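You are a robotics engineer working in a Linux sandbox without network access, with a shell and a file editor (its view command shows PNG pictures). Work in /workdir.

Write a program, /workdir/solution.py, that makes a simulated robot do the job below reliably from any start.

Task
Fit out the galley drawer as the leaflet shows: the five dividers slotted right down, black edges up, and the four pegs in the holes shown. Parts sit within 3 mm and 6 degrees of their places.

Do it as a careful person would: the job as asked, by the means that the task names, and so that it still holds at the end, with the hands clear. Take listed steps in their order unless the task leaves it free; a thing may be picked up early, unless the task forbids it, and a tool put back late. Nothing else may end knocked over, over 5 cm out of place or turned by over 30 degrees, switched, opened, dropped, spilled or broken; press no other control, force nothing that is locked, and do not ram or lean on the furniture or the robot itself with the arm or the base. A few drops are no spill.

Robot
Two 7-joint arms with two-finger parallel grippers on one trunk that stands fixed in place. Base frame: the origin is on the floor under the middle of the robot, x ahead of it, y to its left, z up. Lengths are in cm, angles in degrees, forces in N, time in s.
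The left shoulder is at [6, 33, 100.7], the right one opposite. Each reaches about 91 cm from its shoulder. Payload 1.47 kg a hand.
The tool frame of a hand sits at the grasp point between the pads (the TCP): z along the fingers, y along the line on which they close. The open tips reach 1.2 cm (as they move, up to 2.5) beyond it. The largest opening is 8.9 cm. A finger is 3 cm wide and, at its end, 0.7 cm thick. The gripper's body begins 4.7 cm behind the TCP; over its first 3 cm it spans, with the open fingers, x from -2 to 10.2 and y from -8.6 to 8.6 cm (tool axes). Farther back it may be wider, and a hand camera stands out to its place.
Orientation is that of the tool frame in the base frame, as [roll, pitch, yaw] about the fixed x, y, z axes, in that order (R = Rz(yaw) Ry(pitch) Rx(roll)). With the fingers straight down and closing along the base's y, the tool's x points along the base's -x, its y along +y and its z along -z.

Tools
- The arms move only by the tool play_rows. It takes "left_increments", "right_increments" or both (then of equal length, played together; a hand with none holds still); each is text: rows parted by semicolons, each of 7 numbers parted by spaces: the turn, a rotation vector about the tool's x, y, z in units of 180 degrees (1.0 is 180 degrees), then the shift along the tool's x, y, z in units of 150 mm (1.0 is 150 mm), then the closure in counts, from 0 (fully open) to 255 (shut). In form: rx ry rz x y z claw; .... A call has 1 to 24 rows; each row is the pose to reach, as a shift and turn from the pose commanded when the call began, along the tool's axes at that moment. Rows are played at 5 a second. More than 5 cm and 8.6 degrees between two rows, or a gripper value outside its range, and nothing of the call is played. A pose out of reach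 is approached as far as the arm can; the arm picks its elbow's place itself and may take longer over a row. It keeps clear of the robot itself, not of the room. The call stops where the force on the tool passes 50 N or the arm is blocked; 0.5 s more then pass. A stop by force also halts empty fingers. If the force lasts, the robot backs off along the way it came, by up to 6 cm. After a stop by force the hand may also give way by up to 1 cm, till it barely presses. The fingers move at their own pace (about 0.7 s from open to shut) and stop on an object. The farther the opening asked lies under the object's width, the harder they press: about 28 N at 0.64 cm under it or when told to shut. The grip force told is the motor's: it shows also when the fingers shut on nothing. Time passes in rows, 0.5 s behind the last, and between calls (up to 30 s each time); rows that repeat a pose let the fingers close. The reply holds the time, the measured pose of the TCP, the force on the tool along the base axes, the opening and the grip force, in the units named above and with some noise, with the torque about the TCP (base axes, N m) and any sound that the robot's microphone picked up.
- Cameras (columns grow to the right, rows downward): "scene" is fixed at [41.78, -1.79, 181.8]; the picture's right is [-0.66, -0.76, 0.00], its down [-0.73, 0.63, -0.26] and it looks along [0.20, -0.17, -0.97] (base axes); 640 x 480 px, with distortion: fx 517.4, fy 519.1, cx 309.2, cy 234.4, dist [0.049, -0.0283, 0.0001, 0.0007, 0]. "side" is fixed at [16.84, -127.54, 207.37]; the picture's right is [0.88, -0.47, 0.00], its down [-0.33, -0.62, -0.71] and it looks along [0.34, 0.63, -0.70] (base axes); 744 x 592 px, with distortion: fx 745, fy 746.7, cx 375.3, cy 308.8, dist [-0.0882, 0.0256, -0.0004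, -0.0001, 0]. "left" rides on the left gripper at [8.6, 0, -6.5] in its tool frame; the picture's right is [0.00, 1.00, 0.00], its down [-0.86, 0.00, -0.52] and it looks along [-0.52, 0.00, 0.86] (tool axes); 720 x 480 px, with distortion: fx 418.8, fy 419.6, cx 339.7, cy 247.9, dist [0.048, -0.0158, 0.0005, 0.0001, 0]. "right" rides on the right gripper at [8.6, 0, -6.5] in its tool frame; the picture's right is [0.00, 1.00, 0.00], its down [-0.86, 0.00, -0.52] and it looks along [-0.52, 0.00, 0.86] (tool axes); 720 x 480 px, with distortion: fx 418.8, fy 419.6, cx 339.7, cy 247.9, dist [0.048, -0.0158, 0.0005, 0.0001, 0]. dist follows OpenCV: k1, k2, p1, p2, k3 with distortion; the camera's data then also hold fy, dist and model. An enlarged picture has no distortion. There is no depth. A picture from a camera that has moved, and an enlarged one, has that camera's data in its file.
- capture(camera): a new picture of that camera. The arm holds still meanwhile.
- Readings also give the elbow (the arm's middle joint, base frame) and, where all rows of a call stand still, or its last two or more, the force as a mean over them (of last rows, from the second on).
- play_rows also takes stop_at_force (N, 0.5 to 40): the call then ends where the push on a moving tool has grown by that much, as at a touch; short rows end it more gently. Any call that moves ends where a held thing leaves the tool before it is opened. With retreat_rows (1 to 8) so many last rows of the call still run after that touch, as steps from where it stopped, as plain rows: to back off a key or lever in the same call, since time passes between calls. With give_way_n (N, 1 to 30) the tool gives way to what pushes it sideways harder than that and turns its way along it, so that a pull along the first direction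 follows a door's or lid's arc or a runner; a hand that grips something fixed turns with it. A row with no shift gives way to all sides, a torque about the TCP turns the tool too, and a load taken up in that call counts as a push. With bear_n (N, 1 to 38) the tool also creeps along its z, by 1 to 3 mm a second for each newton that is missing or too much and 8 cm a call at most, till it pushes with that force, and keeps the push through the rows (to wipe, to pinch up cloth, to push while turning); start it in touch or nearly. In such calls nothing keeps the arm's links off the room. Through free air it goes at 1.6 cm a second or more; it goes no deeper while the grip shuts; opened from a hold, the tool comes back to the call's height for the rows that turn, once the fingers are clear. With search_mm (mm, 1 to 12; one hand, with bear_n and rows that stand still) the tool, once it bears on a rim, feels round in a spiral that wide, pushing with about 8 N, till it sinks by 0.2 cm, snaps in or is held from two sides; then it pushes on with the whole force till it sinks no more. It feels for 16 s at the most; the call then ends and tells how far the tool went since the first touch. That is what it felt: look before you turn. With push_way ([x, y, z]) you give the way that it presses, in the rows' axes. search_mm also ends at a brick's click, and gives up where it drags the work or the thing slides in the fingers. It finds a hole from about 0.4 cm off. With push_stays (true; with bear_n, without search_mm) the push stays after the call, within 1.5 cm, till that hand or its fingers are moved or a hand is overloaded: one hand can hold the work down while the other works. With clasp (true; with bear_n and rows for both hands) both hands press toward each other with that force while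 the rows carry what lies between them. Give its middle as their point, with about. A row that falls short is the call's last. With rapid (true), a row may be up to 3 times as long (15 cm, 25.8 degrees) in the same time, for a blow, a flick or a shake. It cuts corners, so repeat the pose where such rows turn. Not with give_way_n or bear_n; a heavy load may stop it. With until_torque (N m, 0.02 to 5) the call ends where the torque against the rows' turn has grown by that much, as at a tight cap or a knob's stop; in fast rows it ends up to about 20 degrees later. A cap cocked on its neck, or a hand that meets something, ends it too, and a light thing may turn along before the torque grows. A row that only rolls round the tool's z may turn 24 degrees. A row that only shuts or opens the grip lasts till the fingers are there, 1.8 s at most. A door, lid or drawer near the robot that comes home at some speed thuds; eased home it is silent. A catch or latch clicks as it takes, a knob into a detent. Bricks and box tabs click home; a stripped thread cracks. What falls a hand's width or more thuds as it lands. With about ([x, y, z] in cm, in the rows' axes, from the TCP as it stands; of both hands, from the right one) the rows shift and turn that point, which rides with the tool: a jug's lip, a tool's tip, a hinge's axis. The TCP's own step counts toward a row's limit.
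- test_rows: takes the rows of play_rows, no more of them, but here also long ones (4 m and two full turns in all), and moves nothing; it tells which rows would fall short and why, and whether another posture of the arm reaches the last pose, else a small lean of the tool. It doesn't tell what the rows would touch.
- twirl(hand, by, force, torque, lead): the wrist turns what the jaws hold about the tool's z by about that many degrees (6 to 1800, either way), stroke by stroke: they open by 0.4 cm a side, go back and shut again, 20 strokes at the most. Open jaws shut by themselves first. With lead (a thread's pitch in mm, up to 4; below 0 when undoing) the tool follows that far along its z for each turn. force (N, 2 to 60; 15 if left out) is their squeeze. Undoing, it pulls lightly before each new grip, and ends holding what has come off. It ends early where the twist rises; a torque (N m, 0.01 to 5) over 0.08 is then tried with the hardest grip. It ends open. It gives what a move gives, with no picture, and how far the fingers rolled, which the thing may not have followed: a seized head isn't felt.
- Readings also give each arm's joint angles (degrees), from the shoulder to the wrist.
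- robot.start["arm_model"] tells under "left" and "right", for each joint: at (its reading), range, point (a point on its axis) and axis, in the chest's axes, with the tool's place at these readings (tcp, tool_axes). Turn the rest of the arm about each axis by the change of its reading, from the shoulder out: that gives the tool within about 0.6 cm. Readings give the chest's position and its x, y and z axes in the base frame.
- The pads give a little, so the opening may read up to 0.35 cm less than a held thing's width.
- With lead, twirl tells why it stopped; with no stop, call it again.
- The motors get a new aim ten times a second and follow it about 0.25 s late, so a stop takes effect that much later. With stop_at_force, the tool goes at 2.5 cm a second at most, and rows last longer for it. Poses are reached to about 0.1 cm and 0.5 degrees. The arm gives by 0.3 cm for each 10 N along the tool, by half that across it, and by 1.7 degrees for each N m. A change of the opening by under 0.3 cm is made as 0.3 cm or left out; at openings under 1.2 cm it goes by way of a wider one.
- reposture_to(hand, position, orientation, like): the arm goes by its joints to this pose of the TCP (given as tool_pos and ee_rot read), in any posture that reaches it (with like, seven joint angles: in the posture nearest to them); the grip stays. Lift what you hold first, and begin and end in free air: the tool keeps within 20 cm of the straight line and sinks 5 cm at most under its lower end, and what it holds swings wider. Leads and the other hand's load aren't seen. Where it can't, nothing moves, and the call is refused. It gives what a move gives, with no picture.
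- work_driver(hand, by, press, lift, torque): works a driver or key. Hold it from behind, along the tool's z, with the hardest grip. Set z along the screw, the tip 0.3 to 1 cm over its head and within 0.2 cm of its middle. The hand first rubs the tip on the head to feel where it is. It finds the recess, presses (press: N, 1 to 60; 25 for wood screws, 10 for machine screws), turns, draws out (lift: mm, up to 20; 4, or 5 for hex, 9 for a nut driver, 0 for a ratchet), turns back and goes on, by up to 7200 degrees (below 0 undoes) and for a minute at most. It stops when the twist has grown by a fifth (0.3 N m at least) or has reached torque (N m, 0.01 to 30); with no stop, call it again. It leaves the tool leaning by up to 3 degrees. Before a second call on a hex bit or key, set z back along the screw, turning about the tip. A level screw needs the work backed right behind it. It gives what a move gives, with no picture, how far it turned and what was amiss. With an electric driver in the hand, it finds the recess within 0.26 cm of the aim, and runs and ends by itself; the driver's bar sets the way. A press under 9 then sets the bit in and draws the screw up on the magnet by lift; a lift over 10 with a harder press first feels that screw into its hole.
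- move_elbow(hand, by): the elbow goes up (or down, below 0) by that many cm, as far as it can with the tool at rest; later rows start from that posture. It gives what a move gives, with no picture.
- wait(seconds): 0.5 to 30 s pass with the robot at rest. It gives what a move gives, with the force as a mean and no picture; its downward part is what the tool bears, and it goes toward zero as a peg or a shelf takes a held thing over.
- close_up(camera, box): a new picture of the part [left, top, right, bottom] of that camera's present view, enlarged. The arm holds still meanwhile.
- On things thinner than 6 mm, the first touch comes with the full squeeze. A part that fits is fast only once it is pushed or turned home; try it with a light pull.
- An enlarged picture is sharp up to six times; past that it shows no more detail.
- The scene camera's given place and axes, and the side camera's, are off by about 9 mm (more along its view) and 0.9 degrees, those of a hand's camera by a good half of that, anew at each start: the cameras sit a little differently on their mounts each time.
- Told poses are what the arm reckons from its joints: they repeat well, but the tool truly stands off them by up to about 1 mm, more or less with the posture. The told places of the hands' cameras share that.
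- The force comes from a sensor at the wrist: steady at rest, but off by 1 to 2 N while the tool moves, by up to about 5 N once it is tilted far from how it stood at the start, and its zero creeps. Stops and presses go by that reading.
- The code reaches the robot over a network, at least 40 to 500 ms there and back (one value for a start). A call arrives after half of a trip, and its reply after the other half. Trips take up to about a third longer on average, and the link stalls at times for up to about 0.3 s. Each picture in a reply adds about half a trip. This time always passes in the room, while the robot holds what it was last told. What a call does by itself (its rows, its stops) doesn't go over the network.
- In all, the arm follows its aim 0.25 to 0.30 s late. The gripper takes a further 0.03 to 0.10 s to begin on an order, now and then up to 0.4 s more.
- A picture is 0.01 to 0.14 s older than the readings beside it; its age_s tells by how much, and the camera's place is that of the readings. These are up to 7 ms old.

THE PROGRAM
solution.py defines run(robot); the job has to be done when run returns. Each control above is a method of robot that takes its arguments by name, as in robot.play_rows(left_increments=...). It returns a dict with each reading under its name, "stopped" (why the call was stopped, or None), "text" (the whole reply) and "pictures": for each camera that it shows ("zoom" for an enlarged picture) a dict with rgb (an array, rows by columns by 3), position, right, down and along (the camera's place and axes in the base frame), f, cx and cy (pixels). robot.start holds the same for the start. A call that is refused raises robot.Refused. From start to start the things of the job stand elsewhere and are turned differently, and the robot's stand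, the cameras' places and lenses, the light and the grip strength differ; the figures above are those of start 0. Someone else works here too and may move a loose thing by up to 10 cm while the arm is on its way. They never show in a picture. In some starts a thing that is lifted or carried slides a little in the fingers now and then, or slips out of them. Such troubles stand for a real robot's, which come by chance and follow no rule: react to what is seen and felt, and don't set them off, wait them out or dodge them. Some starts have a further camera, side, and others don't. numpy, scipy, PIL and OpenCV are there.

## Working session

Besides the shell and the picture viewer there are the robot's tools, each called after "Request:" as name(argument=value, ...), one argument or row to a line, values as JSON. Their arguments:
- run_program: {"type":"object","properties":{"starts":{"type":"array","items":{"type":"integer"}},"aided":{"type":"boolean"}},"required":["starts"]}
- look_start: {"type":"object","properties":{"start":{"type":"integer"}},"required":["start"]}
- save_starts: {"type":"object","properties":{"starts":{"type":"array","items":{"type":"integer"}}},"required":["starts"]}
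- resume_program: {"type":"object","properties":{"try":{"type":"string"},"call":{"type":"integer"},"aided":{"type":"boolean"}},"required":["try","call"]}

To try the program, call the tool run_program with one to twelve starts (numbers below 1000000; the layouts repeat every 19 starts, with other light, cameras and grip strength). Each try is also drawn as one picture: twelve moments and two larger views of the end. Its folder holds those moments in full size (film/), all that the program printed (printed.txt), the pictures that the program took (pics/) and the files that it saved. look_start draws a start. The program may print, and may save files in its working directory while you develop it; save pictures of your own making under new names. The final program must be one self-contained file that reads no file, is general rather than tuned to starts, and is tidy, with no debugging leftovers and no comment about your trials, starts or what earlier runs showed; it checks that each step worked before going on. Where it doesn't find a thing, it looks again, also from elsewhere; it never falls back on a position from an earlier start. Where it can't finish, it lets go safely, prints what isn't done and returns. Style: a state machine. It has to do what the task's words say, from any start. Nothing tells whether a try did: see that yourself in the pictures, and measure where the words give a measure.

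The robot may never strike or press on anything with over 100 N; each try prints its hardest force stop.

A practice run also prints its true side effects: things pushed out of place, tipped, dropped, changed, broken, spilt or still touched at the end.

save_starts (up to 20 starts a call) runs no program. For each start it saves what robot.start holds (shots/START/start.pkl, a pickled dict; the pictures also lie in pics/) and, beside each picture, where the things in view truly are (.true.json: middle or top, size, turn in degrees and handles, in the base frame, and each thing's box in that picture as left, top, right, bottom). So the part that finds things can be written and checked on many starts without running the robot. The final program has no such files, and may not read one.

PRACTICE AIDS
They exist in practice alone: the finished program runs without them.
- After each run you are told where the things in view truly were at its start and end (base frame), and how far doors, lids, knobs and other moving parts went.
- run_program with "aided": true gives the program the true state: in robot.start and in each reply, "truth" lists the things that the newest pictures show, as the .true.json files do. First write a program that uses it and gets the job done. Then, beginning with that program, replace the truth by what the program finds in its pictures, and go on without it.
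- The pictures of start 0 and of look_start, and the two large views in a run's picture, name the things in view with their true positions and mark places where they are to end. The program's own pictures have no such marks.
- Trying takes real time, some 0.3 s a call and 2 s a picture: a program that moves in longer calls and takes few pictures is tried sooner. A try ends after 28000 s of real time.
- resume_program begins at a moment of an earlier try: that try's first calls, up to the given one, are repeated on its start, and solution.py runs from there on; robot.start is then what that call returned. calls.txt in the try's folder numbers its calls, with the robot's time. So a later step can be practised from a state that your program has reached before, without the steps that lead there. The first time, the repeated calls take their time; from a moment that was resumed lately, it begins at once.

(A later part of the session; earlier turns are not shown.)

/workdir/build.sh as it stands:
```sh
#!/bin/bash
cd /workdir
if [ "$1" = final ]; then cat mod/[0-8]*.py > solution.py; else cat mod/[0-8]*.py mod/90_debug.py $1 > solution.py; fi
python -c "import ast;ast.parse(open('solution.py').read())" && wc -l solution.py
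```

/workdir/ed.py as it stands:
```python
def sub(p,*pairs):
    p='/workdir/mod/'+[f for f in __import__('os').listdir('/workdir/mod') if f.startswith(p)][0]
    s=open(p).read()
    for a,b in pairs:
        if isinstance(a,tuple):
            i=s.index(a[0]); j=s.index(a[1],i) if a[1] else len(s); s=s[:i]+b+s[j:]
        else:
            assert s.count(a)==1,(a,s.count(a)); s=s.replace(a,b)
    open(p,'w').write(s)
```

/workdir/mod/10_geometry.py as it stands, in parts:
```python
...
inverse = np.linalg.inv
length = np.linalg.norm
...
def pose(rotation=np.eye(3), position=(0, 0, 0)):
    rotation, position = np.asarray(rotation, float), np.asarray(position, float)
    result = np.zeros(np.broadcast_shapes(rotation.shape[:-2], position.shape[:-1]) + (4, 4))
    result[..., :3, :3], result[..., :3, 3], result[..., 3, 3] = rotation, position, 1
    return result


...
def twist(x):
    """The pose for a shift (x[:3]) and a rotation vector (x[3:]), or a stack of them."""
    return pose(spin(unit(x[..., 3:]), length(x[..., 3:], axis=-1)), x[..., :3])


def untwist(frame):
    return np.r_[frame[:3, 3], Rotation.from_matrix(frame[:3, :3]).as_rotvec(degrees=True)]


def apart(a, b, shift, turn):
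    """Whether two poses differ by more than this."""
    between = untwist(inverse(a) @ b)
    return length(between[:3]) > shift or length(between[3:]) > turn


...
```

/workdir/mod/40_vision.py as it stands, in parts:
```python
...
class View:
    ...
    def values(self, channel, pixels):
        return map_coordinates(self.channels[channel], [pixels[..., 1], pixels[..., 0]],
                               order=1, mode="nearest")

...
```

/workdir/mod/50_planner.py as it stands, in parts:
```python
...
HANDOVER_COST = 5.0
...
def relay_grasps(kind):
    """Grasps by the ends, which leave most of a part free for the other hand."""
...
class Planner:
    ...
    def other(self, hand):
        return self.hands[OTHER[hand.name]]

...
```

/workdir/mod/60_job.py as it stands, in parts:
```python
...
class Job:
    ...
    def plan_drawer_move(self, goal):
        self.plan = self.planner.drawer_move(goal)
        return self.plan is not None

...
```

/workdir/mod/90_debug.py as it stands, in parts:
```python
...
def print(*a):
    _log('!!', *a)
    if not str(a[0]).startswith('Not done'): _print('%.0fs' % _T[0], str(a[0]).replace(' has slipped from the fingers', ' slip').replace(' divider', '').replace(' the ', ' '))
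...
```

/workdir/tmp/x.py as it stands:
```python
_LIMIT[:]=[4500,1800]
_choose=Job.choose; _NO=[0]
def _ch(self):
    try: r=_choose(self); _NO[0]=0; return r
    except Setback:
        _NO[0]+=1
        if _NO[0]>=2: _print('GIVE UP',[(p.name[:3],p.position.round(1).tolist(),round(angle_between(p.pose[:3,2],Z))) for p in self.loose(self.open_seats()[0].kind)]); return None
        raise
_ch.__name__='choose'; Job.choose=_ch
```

```bash
cd /workdir; cat > tmp/e1.py <<'E'
from ed import sub
sub('50',
('def partners(part, mine, theirs):','def partners(part, mine, theirs, margin=0.4):'),
('open_ = np.flatnonzero((gaps > 0.4) & (widths == width))','open_ = np.flatnonzero((gaps > margin) & (widths == width))'),
('if gap > 0.4), key=','if gap > margin), key='),
('def takers(self, giver, part, mine, serving, relay):','def takers(self, giver, part, mine, serving, relay, margin=0.4):'),
('serving[self.other(giver)])[:10]','serving[self.other(giver)], margin)[:10]'),
('''        relays = self.partners(part, mine, [(0, grasp) for grasp in relay_grasps(type(part))])
        return [(cost + HANDOVER_COST + more, grasp) for cost, grasp in relays[:8]
''','''        relays = [(0, grasp) for grasp in relay_grasps(type(part))]
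        return [(cost + HANDOVER_COST + more, grasp)
                for cost, grasp in self.partners(part, mine, relays, margin)[:8]
'''),
('self.takers(giver, part, mine, serving, relay):\n','self.takers(giver, part, mine, serving, relay, 0.2):\n'))
E
PYTHONPATH=. python tmp/e1.py; ./build.sh tmp/x.py; cat mod/40_vision.py
```

```text
2719 solution.py
# --------------------------------------------------------------------------------------- vision

class Camera:
    """What is known of the error in a camera's told pose, as a twist in its own frame."""

    def __init__(self, name):
        self.name = name
        self.tolerance = np.repeat((0.5, 0.5) if name in HANDS else (0.9, 0.8), 3)
        self.wobble = np.repeat((0.05, 0.08) if name in HANDS else (0.01, 0.01), 3)
        self.forget()

    def forget(self):
        self.offset, self.spread = np.zeros(6), np.diag(self.tolerance ** 2)


class View:
    """One picture, with the boxes of the robot as it stood."""

    STEPS = {"red": 0.12, "blue": 0.1, "warm": 0.05, "orange": 0.1, "light": 0.15}

    def __init__(self, camera, picture, robot_shape):
        self.camera, self.robot_shape = camera, robot_shape
        axes = np.column_stack([picture[key] for key in ("right", "down", "along")])
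        self.told = pose(Rotation.from_matrix(axes).as_matrix(), picture["position"])
        self.slip = np.zeros(6)
        self.focal = np.array([picture["f"], picture.get("fy", picture["f"])])
        self.centre = np.array([picture["cx"], picture["cy"]]) - 0.5
        self.distortion = picture.get("dist", np.zeros(5))
        rgb = picture["rgb"].astype(np.float32)
        self.size = np.array(rgb.shape[1::-1])
        self.explained = np.zeros(rgb.shape[:2], np.uint8)
        red, green, blue = np.moveaxis(np.log(cv2.GaussianBlur(rgb, (0, 0), 0.7) + 10), 2, 0)
        orange = rgb @ np.float32((1, -0.6, -0.55)) / 128
        self.channels = {"red": rgb[..., 0] / 255, "blue": rgb[..., 2] / 255,
                         "light": np.log(rgb.mean(2) + 10), "warm": (red - blue) / 3,
                         "orange": orange, "rust": orange + red - 1.5 * green + 0.5 * blue}

    @property
    def frame(self):
        return self.told @ twist(self.camera.offset + self.slip)

    @property
    def credible(self):
        """Whether the errors worked out for it are such as a camera can have."""
        return ((abs(self.slip) < 6 * self.camera.wobble).all()
                and (abs(self.camera.offset) < 5 * self.camera.tolerance).all())

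    def project(self, points):
        """Pixels of points in the base frame; those behind the camera fall far outside."""
        frame = self.frame
        local = (np.reshape(points, (-1, 3)) - frame[:3, 3]) @ frame[:3, :3]
        depth = np.maximum(local[:, 2], 1e-3)
        x, y = local[:, 0] / depth, local[:, 1] / depth
        k1, k2, p1, p2, k3 = self.distortion
        r = np.minimum(x * x + y * y, 1.5)
        gain = 1 + r * (k1 + r * (k2 + r * k3))
        bent = [x * gain + 2 * p1 * x * y + p2 * (r + 2 * x * x),
                y * gain + 2 * p2 * x * y + p1 * (r + 2 * y * y)]
        pixels = np.where(depth > 1, bent * self.focal[:, None] + self.centre[:, None], -1e4)
        return pixels.T.reshape(np.shape(points)[:-1] + (2,))

    def fresh(self, pixels):
        """Which pixels are in the picture and not yet explained."""
        column, row = np.moveaxis(np.clip(pixels.round(), 0, self.size - 1).astype(int), -1, 0)
        inside = ((pixels > 4) & (pixels < self.size - 5)).all(-1)
        return inside & (self.explained[row, column] == 0)

    def faces(self, thing):
        """Whether any of a thing is in the picture."""
        pixels = self.project(thing.boxes().corners().reshape(-1, 3))
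        return (pixels.max(0) > 0).all() and (pixels.min(0) < self.size).all()

    def shows(self, points, scenery):
        return (self.fresh(self.project(points))
                & ~(scenery + self.robot_shape).hide(self.frame[:3, 3], points))

    def cover(self, corners):
        """A mask of the pixels that boxes with these corners cover."""
        mask = np.zeros_like(self.explained)
        for pixels in self.project(corners):
            if abs(pixels).max() < 9000:
                hull = cv2.convexHull(np.ascontiguousarray(pixels.round(), np.int32))
                cv2.fillConvexPoly(mask, hull, 1)
        return mask

    def explain(self, things):
        """Marks the edges of known things, and all of the leaflet, as telling nothing new."""
        self.explained[:] = 0
        points = joined(things).edge_points(100)
        points = points[self.shows(points, joined(things))]
        radii = 1 + 0.22 * self.focal[0] / length(points - self.frame[:3, 3], axis=1)
        self.explained = self.cover(joined(t for t in things if type(t) is Leaflet).corners())
        for pixel, radius in zip(self.project(points).round().astype(int).tolist(), radii):
            cv2.circle(self.explained, pixel, round(radius), 1, -1)

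    def values(self, channel, pixels):
        return map_coordinates(self.channels[channel], [pixels[..., 1], pixels[..., 0]],
                               order=1, mode="nearest")

    def segments(self):
        """The straight edges in the picture, each as the rays through its ends."""
        grey = np.clip(np.exp(self.channels["light"]) - 10, 0, 255).astype(np.uint8)
        ends = cv2.createLineSegmentDetector().detect(grey)[0].reshape(-1, 2, 2)
        fresh = self.fresh(np.linspace(ends[:, 0], ends[:, 1], 9)).mean(0) > 0.5
        ends = ends[fresh & (length(ends[:, 0] - ends[:, 1], axis=1) > 18)]
        flat = cv2.undistortPoints((ends.reshape(-1, 1, 2) - self.centre) / self.focal, np.eye(3),
                                   np.array(self.distortion, float)).reshape(-1, 2, 2)
        return unit(np.insert(flat, 2, 1, axis=2) @ self.frame[:3, :3].T)

    def contrast(self, ends):
        """For lines in space, given by their ends: how plainly an edge runs along them, -1 to 2."""
        pixels = self.project(np.linspace(ends[..., 0, :], ends[..., 1, :], 10))
        across = 1.5 * unit(pixels[-1] - pixels[0])[..., ::-1] * (-1, 1)
        steps = self.values("light", pixels + across) - self.values("light", pixels - across)
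        fresh = self.fresh(pixels)
        return 3 * abs((np.tanh(steps / 0.12) * fresh).mean(0)) - fresh.mean(0)

    def visible_edges(self, thing, scenery):
        samples = thing.edges(apply(inverse(thing.pose), self.frame[:3, 3]))
        edges = Edges(*map(np.array, zip(*samples)))
        shown = self.shows(apply(thing.pose, edges.point), scenery)
        return Edges(*(field[shown] for field in edges))

    def support(self, edges, poses, width):
        """For each pose of a thing, a soft count of its edge samples that lie on a step."""
        sight = apply(inverse(poses[0]), self.frame[:3, 3]) - edges.point
        across = unit(np.cross(sight, edges.along))
        across *= (np.sign(dot(across, edges.rise))
                   * np.maximum(width, 1.2 * length(sight, axis=1) / self.focal[0]))[:, None]
        total = np.zeros(len(poses))
        for channel in set(edges.channel):
            i = edges.channel == channel
            high, low = (self.values(channel, self.project(apply(poses, edges.point[i] + way)))
                         for way in (across[i], -across[i]))
            steps = np.tanh((high - low) / self.STEPS[channel])
            total += (1.5 * abs(steps) - 0.5 if channel == "light" else steps).sum(1)
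        return total

    def find_edges(self, thing, scenery, reach):
        """Searches across each visible edge sample, `reach` cm to both sides, for its step."""
        local, along, rise, channels = self.visible_edges(thing, scenery)
        points = apply(thing.pose, local)
        pixels = self.project(points)
        along = unit(self.project(apply(thing.pose, local + 0.01 * along)) - pixels)
        across = along[:, ::-1] * (-1, 1)
        rising = self.project(apply(thing.pose, local + 0.01 * rise)) - pixels
        across *= np.sign(dot(across, rising))[:, None]
        scale = self.focal[0] / apply(inverse(self.frame), points)[:, 2]
        radius = np.maximum(reach * scale, 1.5)
        ticks = np.arange(-24, 25) * np.maximum(radius / 20, 0.4)[:, None]
        profiles = np.zeros(ticks.shape)
        for channel, aside in product(set(channels), (-1, 0, 1)):
            i = channels == channel
            spots = (pixels[i] + aside * along[i])[:, None] + ticks[i, :, None] * across[i, None]
            profiles[i] += self.values(channel, spots) / 3
        slope = gaussian_filter1d(profiles, 2, axis=1, order=1)
        slope[channels == "light"] = abs(slope[channels == "light"]) / 2
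        peaks = (slope[:, 1:-1] >= slope[:, :-2]) & (slope[:, 1:-1] > slope[:, 2:])
        worth = peaks * slope[:, 1:-1] * np.exp(-0.5 * (ticks[:, 1:-1] / radius[:, None]) ** 2)
        rows, best = np.arange(len(points)), worth.argmax(1) + 1
        before, top, after = (slope[rows, best + k] for k in (-1, 0, 1))
        fraction = 0.5 * (before - after) / np.minimum(before - 2 * top + after, -1e-9)
        miss = ticks[rows, best] + np.clip(fraction, -1, 1) * ticks[:, 25]
        found = (worth[rows, best - 1] > 0.002) & (top > 0.004)
        return Sighting(self, thing, len(points), local[found],
                        (pixels + miss[:, None] * across)[found], across[found],
                        np.hypot(0.35, 0.012 * scale[found]), radius[found])


class Sighting(namedtuple("Sighting", "view thing expected points pixels across noise radius")):
    """The edge points of one thing that were found in one view."""

    def errors(self):
        pixels = self.view.project(apply(self.thing.pose, self.points))
        return dot(pixels - self.pixels, self.across)

    def agreeing(self):
        return int((abs(self.errors()) < 2 * self.noise).sum())

    def slopes(self, pivot):
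        """How the errors change with a twist of the camera, and with one of the thing."""
        points, frame = apply(self.thing.pose, self.points), self.view.frame
        seen = apply(inverse(frame), points)
        pull = self.across * self.view.focal
        pull = np.c_[pull, -dot(pull, seen[:, :2]) / seen[:, 2]] / seen[:, 2:]
        push = pull @ frame[:3, :3].T @ pivot[:3, :3]
        return (-np.c_[pull, np.radians(np.cross(seen, pull))],
                np.c_[push, np.radians(np.cross(apply(inverse(pivot), points), push))])


def fit(views, freedoms, others=(), reach=0.8, calibrate=False):
    """Moves the things in `freedoms` till their edges agree with the views.

    `others` only hide edges. With `calibrate` the cameras' offsets are solved for as well.
    Returns each thing's agreement with the views.
    """
    things = list(freedoms)
    cameras = list({view.camera.name: view.camera for view in views}.values()) * calibrate
    block = {key: slice(6 * k, 6 * k + 6) for k, key in enumerate(things + views + cameras)}
    starts = {thing: thing.pose for thing in things}
    state, prior = np.zeros(6 * len(block)), np.zeros((6 * len(block),) * 2)
    for thing, (_, tolerance) in freedoms.items():
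        prior[block[thing], block[thing]] = np.diag(tolerance ** -2.0)
    for view in views:
        spread = np.diag(view.camera.wobble ** 2) + view.camera.spread * (not calibrate)
        state[block[view]], prior[block[view], block[view]] = view.slip, inverse(spread)
    for camera in cameras:
        state[block[camera]] = camera.offset
        prior[block[camera], block[camera]] = np.diag(camera.tolerance ** -2.0)

    for radius in np.geomspace(reach, 0.06, 5):
        sightings = [view.find_edges(thing, thing.screens([*things, *others]), radius)
                     for view, thing in product(views, things)]
        for softness in (1, 0.6, 0.35, 0.2):
            normal, gradient = prior.copy(), prior @ state
            for seen in sightings:
                errors, slopes = seen.errors(), np.zeros((len(seen.points), len(state)))
                by_camera, slopes[:, block[seen.thing]] = seen.slopes(freedoms[seen.thing][0])
                for key in [seen.view] + [seen.view.camera] * calibrate:
                    slopes[:, block[key]] = by_camera
                limit = np.maximum(softness * seen.radius, seen.noise)
                weighted = slopes.T / seen.noise ** 2 / (1 + (errors / limit) ** 2) ** 2
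                normal += weighted @ slopes
                gradient += weighted @ errors
            state = state - np.linalg.solve(normal, gradient)
            for thing, (pivot, _) in freedoms.items():
                thing.pose = pivot @ twist(state[block[thing]]) @ inverse(pivot) @ starts[thing]
            for view in views:
                view.slip = state[block[view]]
            for camera in cameras:
                camera.offset = state[block[camera]]
    for camera in cameras:
        camera.spread = 4 * inverse(normal)[block[camera], block[camera]]
    agreement = {}
    for thing in things:
        mine = [seen for seen in sightings if seen.thing is thing]
        counts = np.array([(seen.agreeing(), seen.expected) for seen in mine])
        agreement[thing] = Agreement(*counts.sum(0),
                                     (counts[:, 0] > np.maximum(counts[:, 1] / 2, 5)).sum())
    return agreement


class Agreement(namedtuple("Agreement", "count expected views")):
    """How many of a thing's visible edge samples lie on edges, and in how many views most do."""

    @property
    def share(self):
        return self.count / max(self.expected, 1)

    @property
    def good(self):
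        return self.share > 0.55 and self.count >= 12

    @property
    def worth(self):
        return self.count * (2 - 1 / max(self.share, 0.1))


def snap(views, thing, freedom, others=()):
    """Moves a thing, within its freedom, to where most of its edge samples lie on steps."""
    (pivot, tolerance), random = freedom, np.random.default_rng(0)
    edges = [view.visible_edges(thing, thing.screens(others)) for view in views]
    best = np.zeros((1, 6))
    for count, spread, width in ((1500, 1, 0.3), (400, 0.35, 0.25), (300, 0.12, 0.15)):
        trials = np.r_[best, best[random.integers(len(best), size=count)]
                       + random.normal(size=(count, 6)) * tolerance * spread]
        poses = pivot @ twist(trials) @ inverse(pivot) @ thing.pose
        scores = (sum(view.support(mine, poses, width) for view, mine in zip(views, edges))
                  - ((trials / tolerance) ** 2).sum(1))
        best = trials[np.argsort(-scores)[:10]]
    thing.pose = poses[scores.argmax()]


def measure(views, thing, others=(), reach=0.25):
    """Finds the pose of a thing that stands near where it is supposed to."""
    views = [view for view in views if view.faces(thing)] or views[:1]
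    snap(views, thing, thing.freedom(), others)
    thing.agreement = fit(views, {thing: thing.freedom()}, others, reach)[thing]
    return thing.agreement


class Scan:
    """Looks for patterns all over the table, in views laid onto level planes."""

    CELL = 0.3
    XS, YS = np.arange(46, 112, CELL), np.arange(-72, 72, CELL)

    def __init__(self, views, table, scenery):
        self.views, self.table, self.scenery, self.planes = views, table, scenery, {}

    def cue(self, name, height):
        """How dark, pale, orange or rust (orange in shade) each cell stands out, from 0 to 1."""
        if (name, height) not in self.planes:
            level = self.table + height
            cells = np.stack(np.broadcast_arrays(self.XS[:, None], self.YS, level), -1)
            total, count = 0, 0
            for view in self.views:
                pixels = np.ascontiguousarray(view.project(cells), np.float32)
                boxes = (self.scenery + view.robot_shape).corners()
                higher = boxes[boxes[..., 2].max(1) > level + 0.1]
                shown = cv2.remap(1 - view.cover(higher), pixels, None, cv2.INTER_NEAREST)
                channel = view.channels[{"dark": "light", "pale": "warm"}.get(name, name)]
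                plane = cv2.remap(channel, pixels, None, cv2.INTER_LINEAR,
                                  borderMode=cv2.BORDER_REPLICATE)
                wood = np.percentile(plane[shown > 0], 70) if shown.any() else 1
                if name == "dark":
                    plane = cv2.morphologyEx(plane, cv2.MORPH_BLACKHAT, np.ones((9, 9))) / 0.9
                elif name == "pale":
                    plane = (wood - plane) / 0.15
                else:
                    plane = cv2.morphologyEx(np.maximum(plane, wood), cv2.MORPH_TOPHAT,
                                             np.ones((15, 15))) / 0.22
                total, count = total + np.clip(plane, 0, 1) * shown, count + shown
            count = np.maximum(count, min(2, len(self.views)))
            self.planes[name, height] = (total / count).astype(np.float32)
        return self.planes[name, height]

    def candidates(self, kind, stances, most, least=0.3):
        """The likeliest places for a kind of thing, the best first."""
        shape, border, options = (len(self.XS), len(self.YS)), 90, []
        best, which = np.full(shape, -1, np.float32), np.zeros(shape, int)
        for stance in stances:
            planes = {(cue, z): np.pad(self.cue(cue, z), border)
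                      for _, _, z, cue, _ in stance.marks}
            for turn in spin(Z, stance.turns):
                score = np.zeros(shape, np.float32)
                for x, y, z, cue, weight in stance.marks:
                    i, j = (turn[:2, :2] @ (x, y) / self.CELL).round().astype(int) + border
                    score += weight * planes[cue, z][i:i + shape[0], j:j + shape[1]]
                which[score > best] = len(options)
                best = np.maximum(best, score)
                options.append((pose(turn) @ stance.rest, stance.play))
        best = cv2.GaussianBlur(best, (0, 0), 0.6)
        found = []
        peaks = np.argwhere((best > least) & (best == cv2.dilate(best, np.ones((7, 7)))))
        for i, j in sorted(peaks, key=lambda cell: -best[tuple(cell)]):
            rest, play = options[which[i, j]]
            thing = kind(shifted(rest, (self.XS[i], self.YS[j], self.table)), play)
            if all(length(thing.position - other.position) > 1.5 for other in found):
                found.append(thing)
            if len(found) == most:
                break
        return found


def lines_in_space(views, table, scenery, most=24):
    """The ends of straight edges above the table that several views show and nothing known has."""
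    rays, found = [view.segments() for view in views], []
    for (mine, view), (theirs, other) in permutations(zip(rays, views), 2):
        eye, baseline = view.frame[:3, 3], other.frame[:3, 3] - view.frame[:3, 3]
        normals = unit(np.cross(theirs[:, 0], theirs[:, 1]))
        depths = (normals @ baseline) / (mine @ normals.T + 1e-9)
        heights = eye[2] + depths * mine[..., 2:] - table
        i, j = np.nonzero(((heights > 0.3) & (heights < 12) & (depths > 0)).all(1))
        ends = eye + depths[i, :, j, None] * mine[i]
        span = length(ends[:, 1] - ends[:, 0], axis=1)
        middle = ends.mean(1) - other.frame[:3, 3]
        seen = (angle_between(theirs[j], middle[:, None]).max(1)
                < angle_between(theirs[j, 0], theirs[j, 1]))
        low = abs(ends[:, 1, 2] - ends[:, 0, 2]) < 0.6 * span
        found.append(ends[seen & low & (span > 4) & (span < 24)])
    ends = np.concatenate(found)
    ends = ends[(abs(ends.mean(1)[:, :2] - (78, 0)) < (30, 70)).all(1)]
    spans = length(ends[:, 1] - ends[:, 0], axis=1)
    scores = sum(view.contrast(ends) for view in views) * np.sqrt(spans)
    ends = ends[np.argsort(-scores)[:4000]]
    points = np.linspace(ends[:, 0], ends[:, 1], 5).reshape(-1, 3)
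    gaps = POINT.gaps(scenery, pose(position=points), 1.0).reshape(5, -1)
    ends, lines = ends[np.median(gaps, axis=0) > 0.25], []
    while len(ends) and len(lines) < most:
        lines.append(ends[0])
        off = length(np.cross(ends - ends[0, 0], unit(ends[0, 1] - ends[0, 0])), axis=2)
        ends = ends[off.max(1) > 0.7]
    return lines


def fallen_dividers(kinds, views, table, scenery, most=8):
    """The likeliest poses of dividers that lie anyhow, built on lines that may be long edges."""
    trials = []
    for ends in lines_in_space(views, table, scenery):
        along, span = unit(ends[1] - ends[0]), length(ends[1] - ends[0])
        widths = spin(along, np.arange(0, 360, 3)) @ frame_along(along)[:, 0]
        widths = widths[ends.mean(0)[2] + 5 * widths[:, 2] > table]
        scores = sum(view.contrast(ends + 4.95 * widths[:, None]) for view in views)
        peaks = np.flatnonzero((scores >= np.roll(scores, 1)) & (scores >= np.roll(scores, -1)))
        for width, kind, up, way in product(widths[peaks[np.argsort(-scores[peaks])[:3]]], kinds,
                                            (1, -1), (1, -1)):
            axes = frame_along(up * width, way * along)
            slack = max(kind.HALF_LENGTH - span / 2, 0) + 0.4
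            if way > 0 or len(kind.alike) == 1:
                middle = ends.mean(0) + 2.5 * width - 0.3 * axes[:, 1] * np.sign(axes[2, 1])
                thing = kind(pose(axes, middle), kind.LOOSE_PLAY)
                poses = thing.pose @ pose(position=np.arange(-slack, slack, 0.3)[:, None] * X)
                support = sum((view.support(view.visible_edges(thing, scenery), poses, 0.2)
                               for view in views if view.faces(thing)), np.zeros(len(poses)))
                thing.pose = poses[support.argmax()]
                trials.append((support.max(), thing))
    return [thing for _, thing in sorted(trials, key=lambda trial: -trial[0])[:most]]


def confirm(candidates, views, known=(), reaches=(0.25,)):
    """Those candidates that the views bear out, measured and apart; the surest first."""
    def set_slips(slips):
        for view, slip in zip(views, slips):
            view.slip = slip

    def same(thing, other):
        crossing = isinstance(thing, Divider) and abs(thing.pose[:3, 0] @ other.pose[:3, 0]) < 0.8
        return thing.boxes().gap(other.boxes()) < -thing.EXCESS - other.EXCESS and not crossing

    trials, found = [], []
    for candidate, reach in product(candidates, reaches):
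        # Measured, then turned end for end and measured again, for as long as that helps.
        frame, best = candidate.pose, 0.3
        for turn in range(5):
            set_slips(np.zeros((len(views), 6)))
            thing = type(candidate)(frame, candidate.play)
            share = measure(views, thing, known, reach).share
            trials.append((thing, [view.slip for view in views]))
            if len(thing.look_alikes()) == 1 or turn and share < best:
                break
            frame, best = thing.look_alikes()[1], max(best, share)
    set_slips(np.zeros((len(views), 6)))
    for thing, slips in sorted(trials, key=lambda trial: -trial[0].agreement.worth):
        rivals = found + [other for other in known if isinstance(other, Part)]
        if thing.agreement.good and not any(same(thing, other) for other in rivals):
            if not found:
                set_slips(slips)
            found.append(thing)
    return found


def search(kind, views, table, known=(), tries=3, reaches=(0.45, 0.8, 1.4), hints=()):
    """A large thing, wherever the views show it, or None."""
    candidates = Scan(views, table, joined(known)).candidates(kind, kind.stances, tries)
    return next(iter(confirm([*candidates, *hints], views, known, reaches)), None)


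def calibrate_on(drawer, views, table):
    """Solves for the cameras' errors from those views that show the drawer, and returns these.

    The plainest views go first; with what they tell, the others are matched more surely.
    """
    for least in (0.75, 0.66):
        usable = []
        for view in views:
            seen = search(Drawer, [view], table, hints=[drawer])
            if seen and seen.agreement.share > least and not apart(drawer.pose, seen.pose, 7, 10):
                frame = drawer.pose @ inverse(seen.pose) @ view.frame
                view.slip = untwist(inverse(view.told) @ frame) - view.camera.offset
                usable.append(view)
        if usable:
            freedom = drawer.freedom((4, 4, 0.25, 0.05, 0.05, 5))
            fit(usable, {drawer: freedom}, reach=0.3, calibrate=True)
    return usable


def settle_ends(views, peg, others):
    """Turns a peg end for end if its whole outline, and the end face in sight, fit better so."""
    trials = []
    for peg.pose in peg.look_alikes():
        worth, face = measure(views, peg, others).worth, PegFace(peg.pose)
        for view in views:
            edges = view.visible_edges(face, joined(others))
            worth += view.support(edges, face.pose[None], 0.08)[0]
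        trials.append((worth, peg.pose))
    peg.pose = max(trials, key=lambda trial: trial[0])[1]


def find_missing(views, table, known, hints):
    """The parts that are not among the known things: first as they usually stand, then anyhow."""
    def missing(kind):
        return sum(type(thing) is kind for thing in things) < kind.COUNT

    things = list(known)
    for usual, family in product((True, False, False), ((Cross, Comb), (Peg,))):
        kinds = list(filter(missing, family))
        for view in views if kinds else ():
            view.explain(things)
        scan = Scan(views, table, joined(things))
        candidates = [part for part in hints if type(part) in kinds]
        for kind in kinds:
            candidates += scan.candidates(kind, kind.stances, 8)
        if Peg in kinds and not usual:
            candidates += [peg for group in Peg.tumbles for peg in scan.candidates(Peg, group, 3)]
        elif kinds and not usual:
            candidates += fallen_dividers(kinds, views, table, joined(things))
        for part in confirm(candidates, views, things):
            if (part.agreement.views > 1 and part.agreement.share > (0.7 if usual else 0.6)
                    and part.boxes().gap(table_top(table) + joined(things), 4.0) < 3.5
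                    and missing(type(part))):
                things.append(part)
    for view in views:
        view.explain([])
    for part in things[len(known):]:
        if type(part) is Peg and len(part.look_alikes()) > 1:
            settle_ends(views, part, [thing for thing in things if thing is not part])
    return things[len(known):]


def read_peg_holes(view, leaflet):
    """The holes that hold pegs in the leaflet's drawing from above, or None if it isn't clear."""
    def warmth(spots, shift):
        x, y = np.moveaxis(np.array(spots, float) * 0.341 + shift, -1, 0)
        points = apply(leaflet.pose @ Leaflet.SHEET, np.stack([0 * x, -13.56 - x, 7.0 + y], -1))
        return view.values("warm", view.project(points))

    holes = np.array(Drawer.HOLES)
    walls = [(-16.6, y) for y in range(-9, 10, 2)] + [(x, 11.4) for x in range(-15, -4)]
    floor = list(product((-15.2, -11.75, -8.25, -4.8), (-9.8, -6, -2, 2, 6, 9.8)))
    shift = max(product(np.arange(-1, 1, 0.04), repeat=2), key=lambda shift: (
        warmth(holes, shift).mean() + warmth(walls, shift).mean()
        - 2 * warmth(floor, shift).mean()))
    filled = warmth(holes[:, None] + 0.75 * ring(12)[:, :2], shift).mean(1)
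    order = np.argsort(-filled)
    if filled[order[3]] - filled[order[4]] < max(0.04, filled[order[4]] - filled[order[-1]]):
        return None
    return sorted((Drawer.HOLES[k] for k in order[:4]), key=lambda hole: (-hole[1], hole[0]))
```

```bash
cd /workdir; cat > tmp/e1.py <<'E'
from ed import sub
sub('10',
('''class Slip(Setback):''','''class Refusal(Setback):
    """The robot has turned a call down, and nothing has moved."""


class Slip(Setback):'''))
sub('20',
('''        reply = getattr(self.robot, control)(**arguments)
        for hand in self.hands.values():''','''        reply = self.call(control, **arguments)
        for hand in self.hands.values():'''),
('''    def command(self, control, **arguments):
''','''    def call(self, control, **arguments):
        try:
            return getattr(self.robot, control)(**arguments)
        except self.robot.Refused as refused:
            raise Refusal(f"{control} was refused: {refused}") from None

    def command(self, control, **arguments):
        """Makes a call, notes the readings, and checks that what was held still is."""
'''),
('self.robot.capture(camera=camera)','self.call("capture", camera=camera)'),
('self.robot.close_up(camera=camera, box=box)','self.call("close_up", camera=camera, box=box)'),
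('''        except self.robot.Refused:
            if swing''','''        except Refusal:
            if swing'''))
sub('60',
('''    def put_drawer_back(self):
        """Undoes most of the drawer's shift, if it was large."""
        shift = untwist(self.drawer_shift)
        if length(shift[:3]) > 3 or abs(shift[5]) > 15:
            for share in (0.85, 0.7, 1.0):
                if self.plan_drawer_move(self.world.drawer.pose @ inverse(twist(shift * share))):
                    return self.move_drawer
''','''    @property
    def drawer_displaced(self):
        return apart(pose(), self.drawer_shift, 3, 15)

    def put_drawer_back(self):
        """Undoes most of the drawer's shift, if it was large; then has everything checked."""
        shift = untwist(self.drawer_shift)
        for share in (0.85, 0.7, 1.0) if self.drawer_displaced else ():
            if self.plan_drawer_move(self.world.drawer.pose @ inverse(twist(shift * share))):
                return self.move_drawer
'''),
('''            print(f"Not done: {seat}")
''','''            print(f"Not done: {seat}")
        if not self.spare_seats:
            print("Not done: the pegs, as the leaflet has not been read")
        if self.drawer_displaced:
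            print("Not done: putting the drawer back")
'''))
sub('90',('except self.robot.Refused as e:','except Refusal as e:'))
E
PYTHONPATH=. python tmp/e1.py; cat tmp/k3.py; ./build.sh tmp/k3.py; awk 'length>100' mod/[1-6]*.py | wc -l
```

```text
# deliberate drops
_LIMIT[:]=[5000,2000]
_R=[None]; _DONE=set(); _SEED=1; _P={Cross:.45,Comb:.5,Peg:.35}
def _drop(job,hand,phase):
    r=_R[0]; rig=job.rig; part=hand.part; v=np.zeros(3)
    if phase==0:
        c=pose(position=part.position); ax=part.pose[:3,0]
        rig.slide(hand,shifted(c@pose(spin(ax,r.uniform(-25,25)))@inverse(c)@hand.tool,np.r_[r.normal(size=2)*.8,-r.uniform(0,1.5)]),0.5)
    else:
        ways=job.planner.seatings(hand,part,job.plan.goal,[job.present_grasp()],0.1)
        if ways:
            job.park(job.planner.other(hand))
            T=shifted(ways[0].frame@ways[0].grasp.tool,LIFT*Z); q=job.planner.posture(hand,T,job.world.obstacles(part),ways[0].joints)
            route=job.planner.route(hand,q); v=unit((T-hand.tool)[:3,3]*(1,1,0))*r.uniform(0,2)
            pts=[hand.joints]+route; f=r.uniform(0,1)*len(route); k=int(f)
            rig.repose_by(hand,*route[:k],pts[k]+(pts[k+1]-pts[k])*(f-k))
    w=hand.opening; hand.claw=int(255*(1-(w+0.5)/FULL_OPENING)); _log('DROP',part.name,phase,part.position)
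    rig.play(hand,[np.r_[hand.tool[:3,:3].T@v*k,0,0,0] for k in (1,2,3)]); rig.settle(); rig.grip(hand,0); rig.grip(hand,0)
    hand.part=None; raise Slip(part,part.position)
_carry=Job.carry
def _c(self):
    if _R[0] is None: _R[0]=np.random.default_rng(int(abs(self.world.leaflet.position[1])*1e4)+_SEED)
    hand=self.holder; r=_R[0]; n=len(self.open_seats())
    if n not in _DONE:
        _DONE.add(n)
        if r.random()<_P[type(hand.part)] and not self.world.astray(hand.part)*0: _drop(self,hand,int(r.random()<.65))
    return _carry(self)
_c.__name__='carry'; Job.carry=_c
_choose=Job.choose; _NO=[0]
def _ch(self):
    try: r=_choose(self); _NO[0]=0; return r
    except Setback:
        _NO[0]+=1
        if _NO[0]>=2: _print('GIVE UP',[(p.name[:3],p.position.round(1).tolist(),round(angle_between(p.pose[:3,2],Z))) for p in self.loose(self.open_seats()[0].kind)]); return None
        raise
_ch.__name__='choose'; Job.choose=_ch
2764 solution.py
0
```

```bash
cd /workdir; ./build.sh final; python -m pyflakes solution.py 2>&1 | head; grep -nE "open\(|pickle|DEV|start [0-9]|truth" solution.py
```

```text
2643 solution.py
python3.13: No module named pyflakes
```

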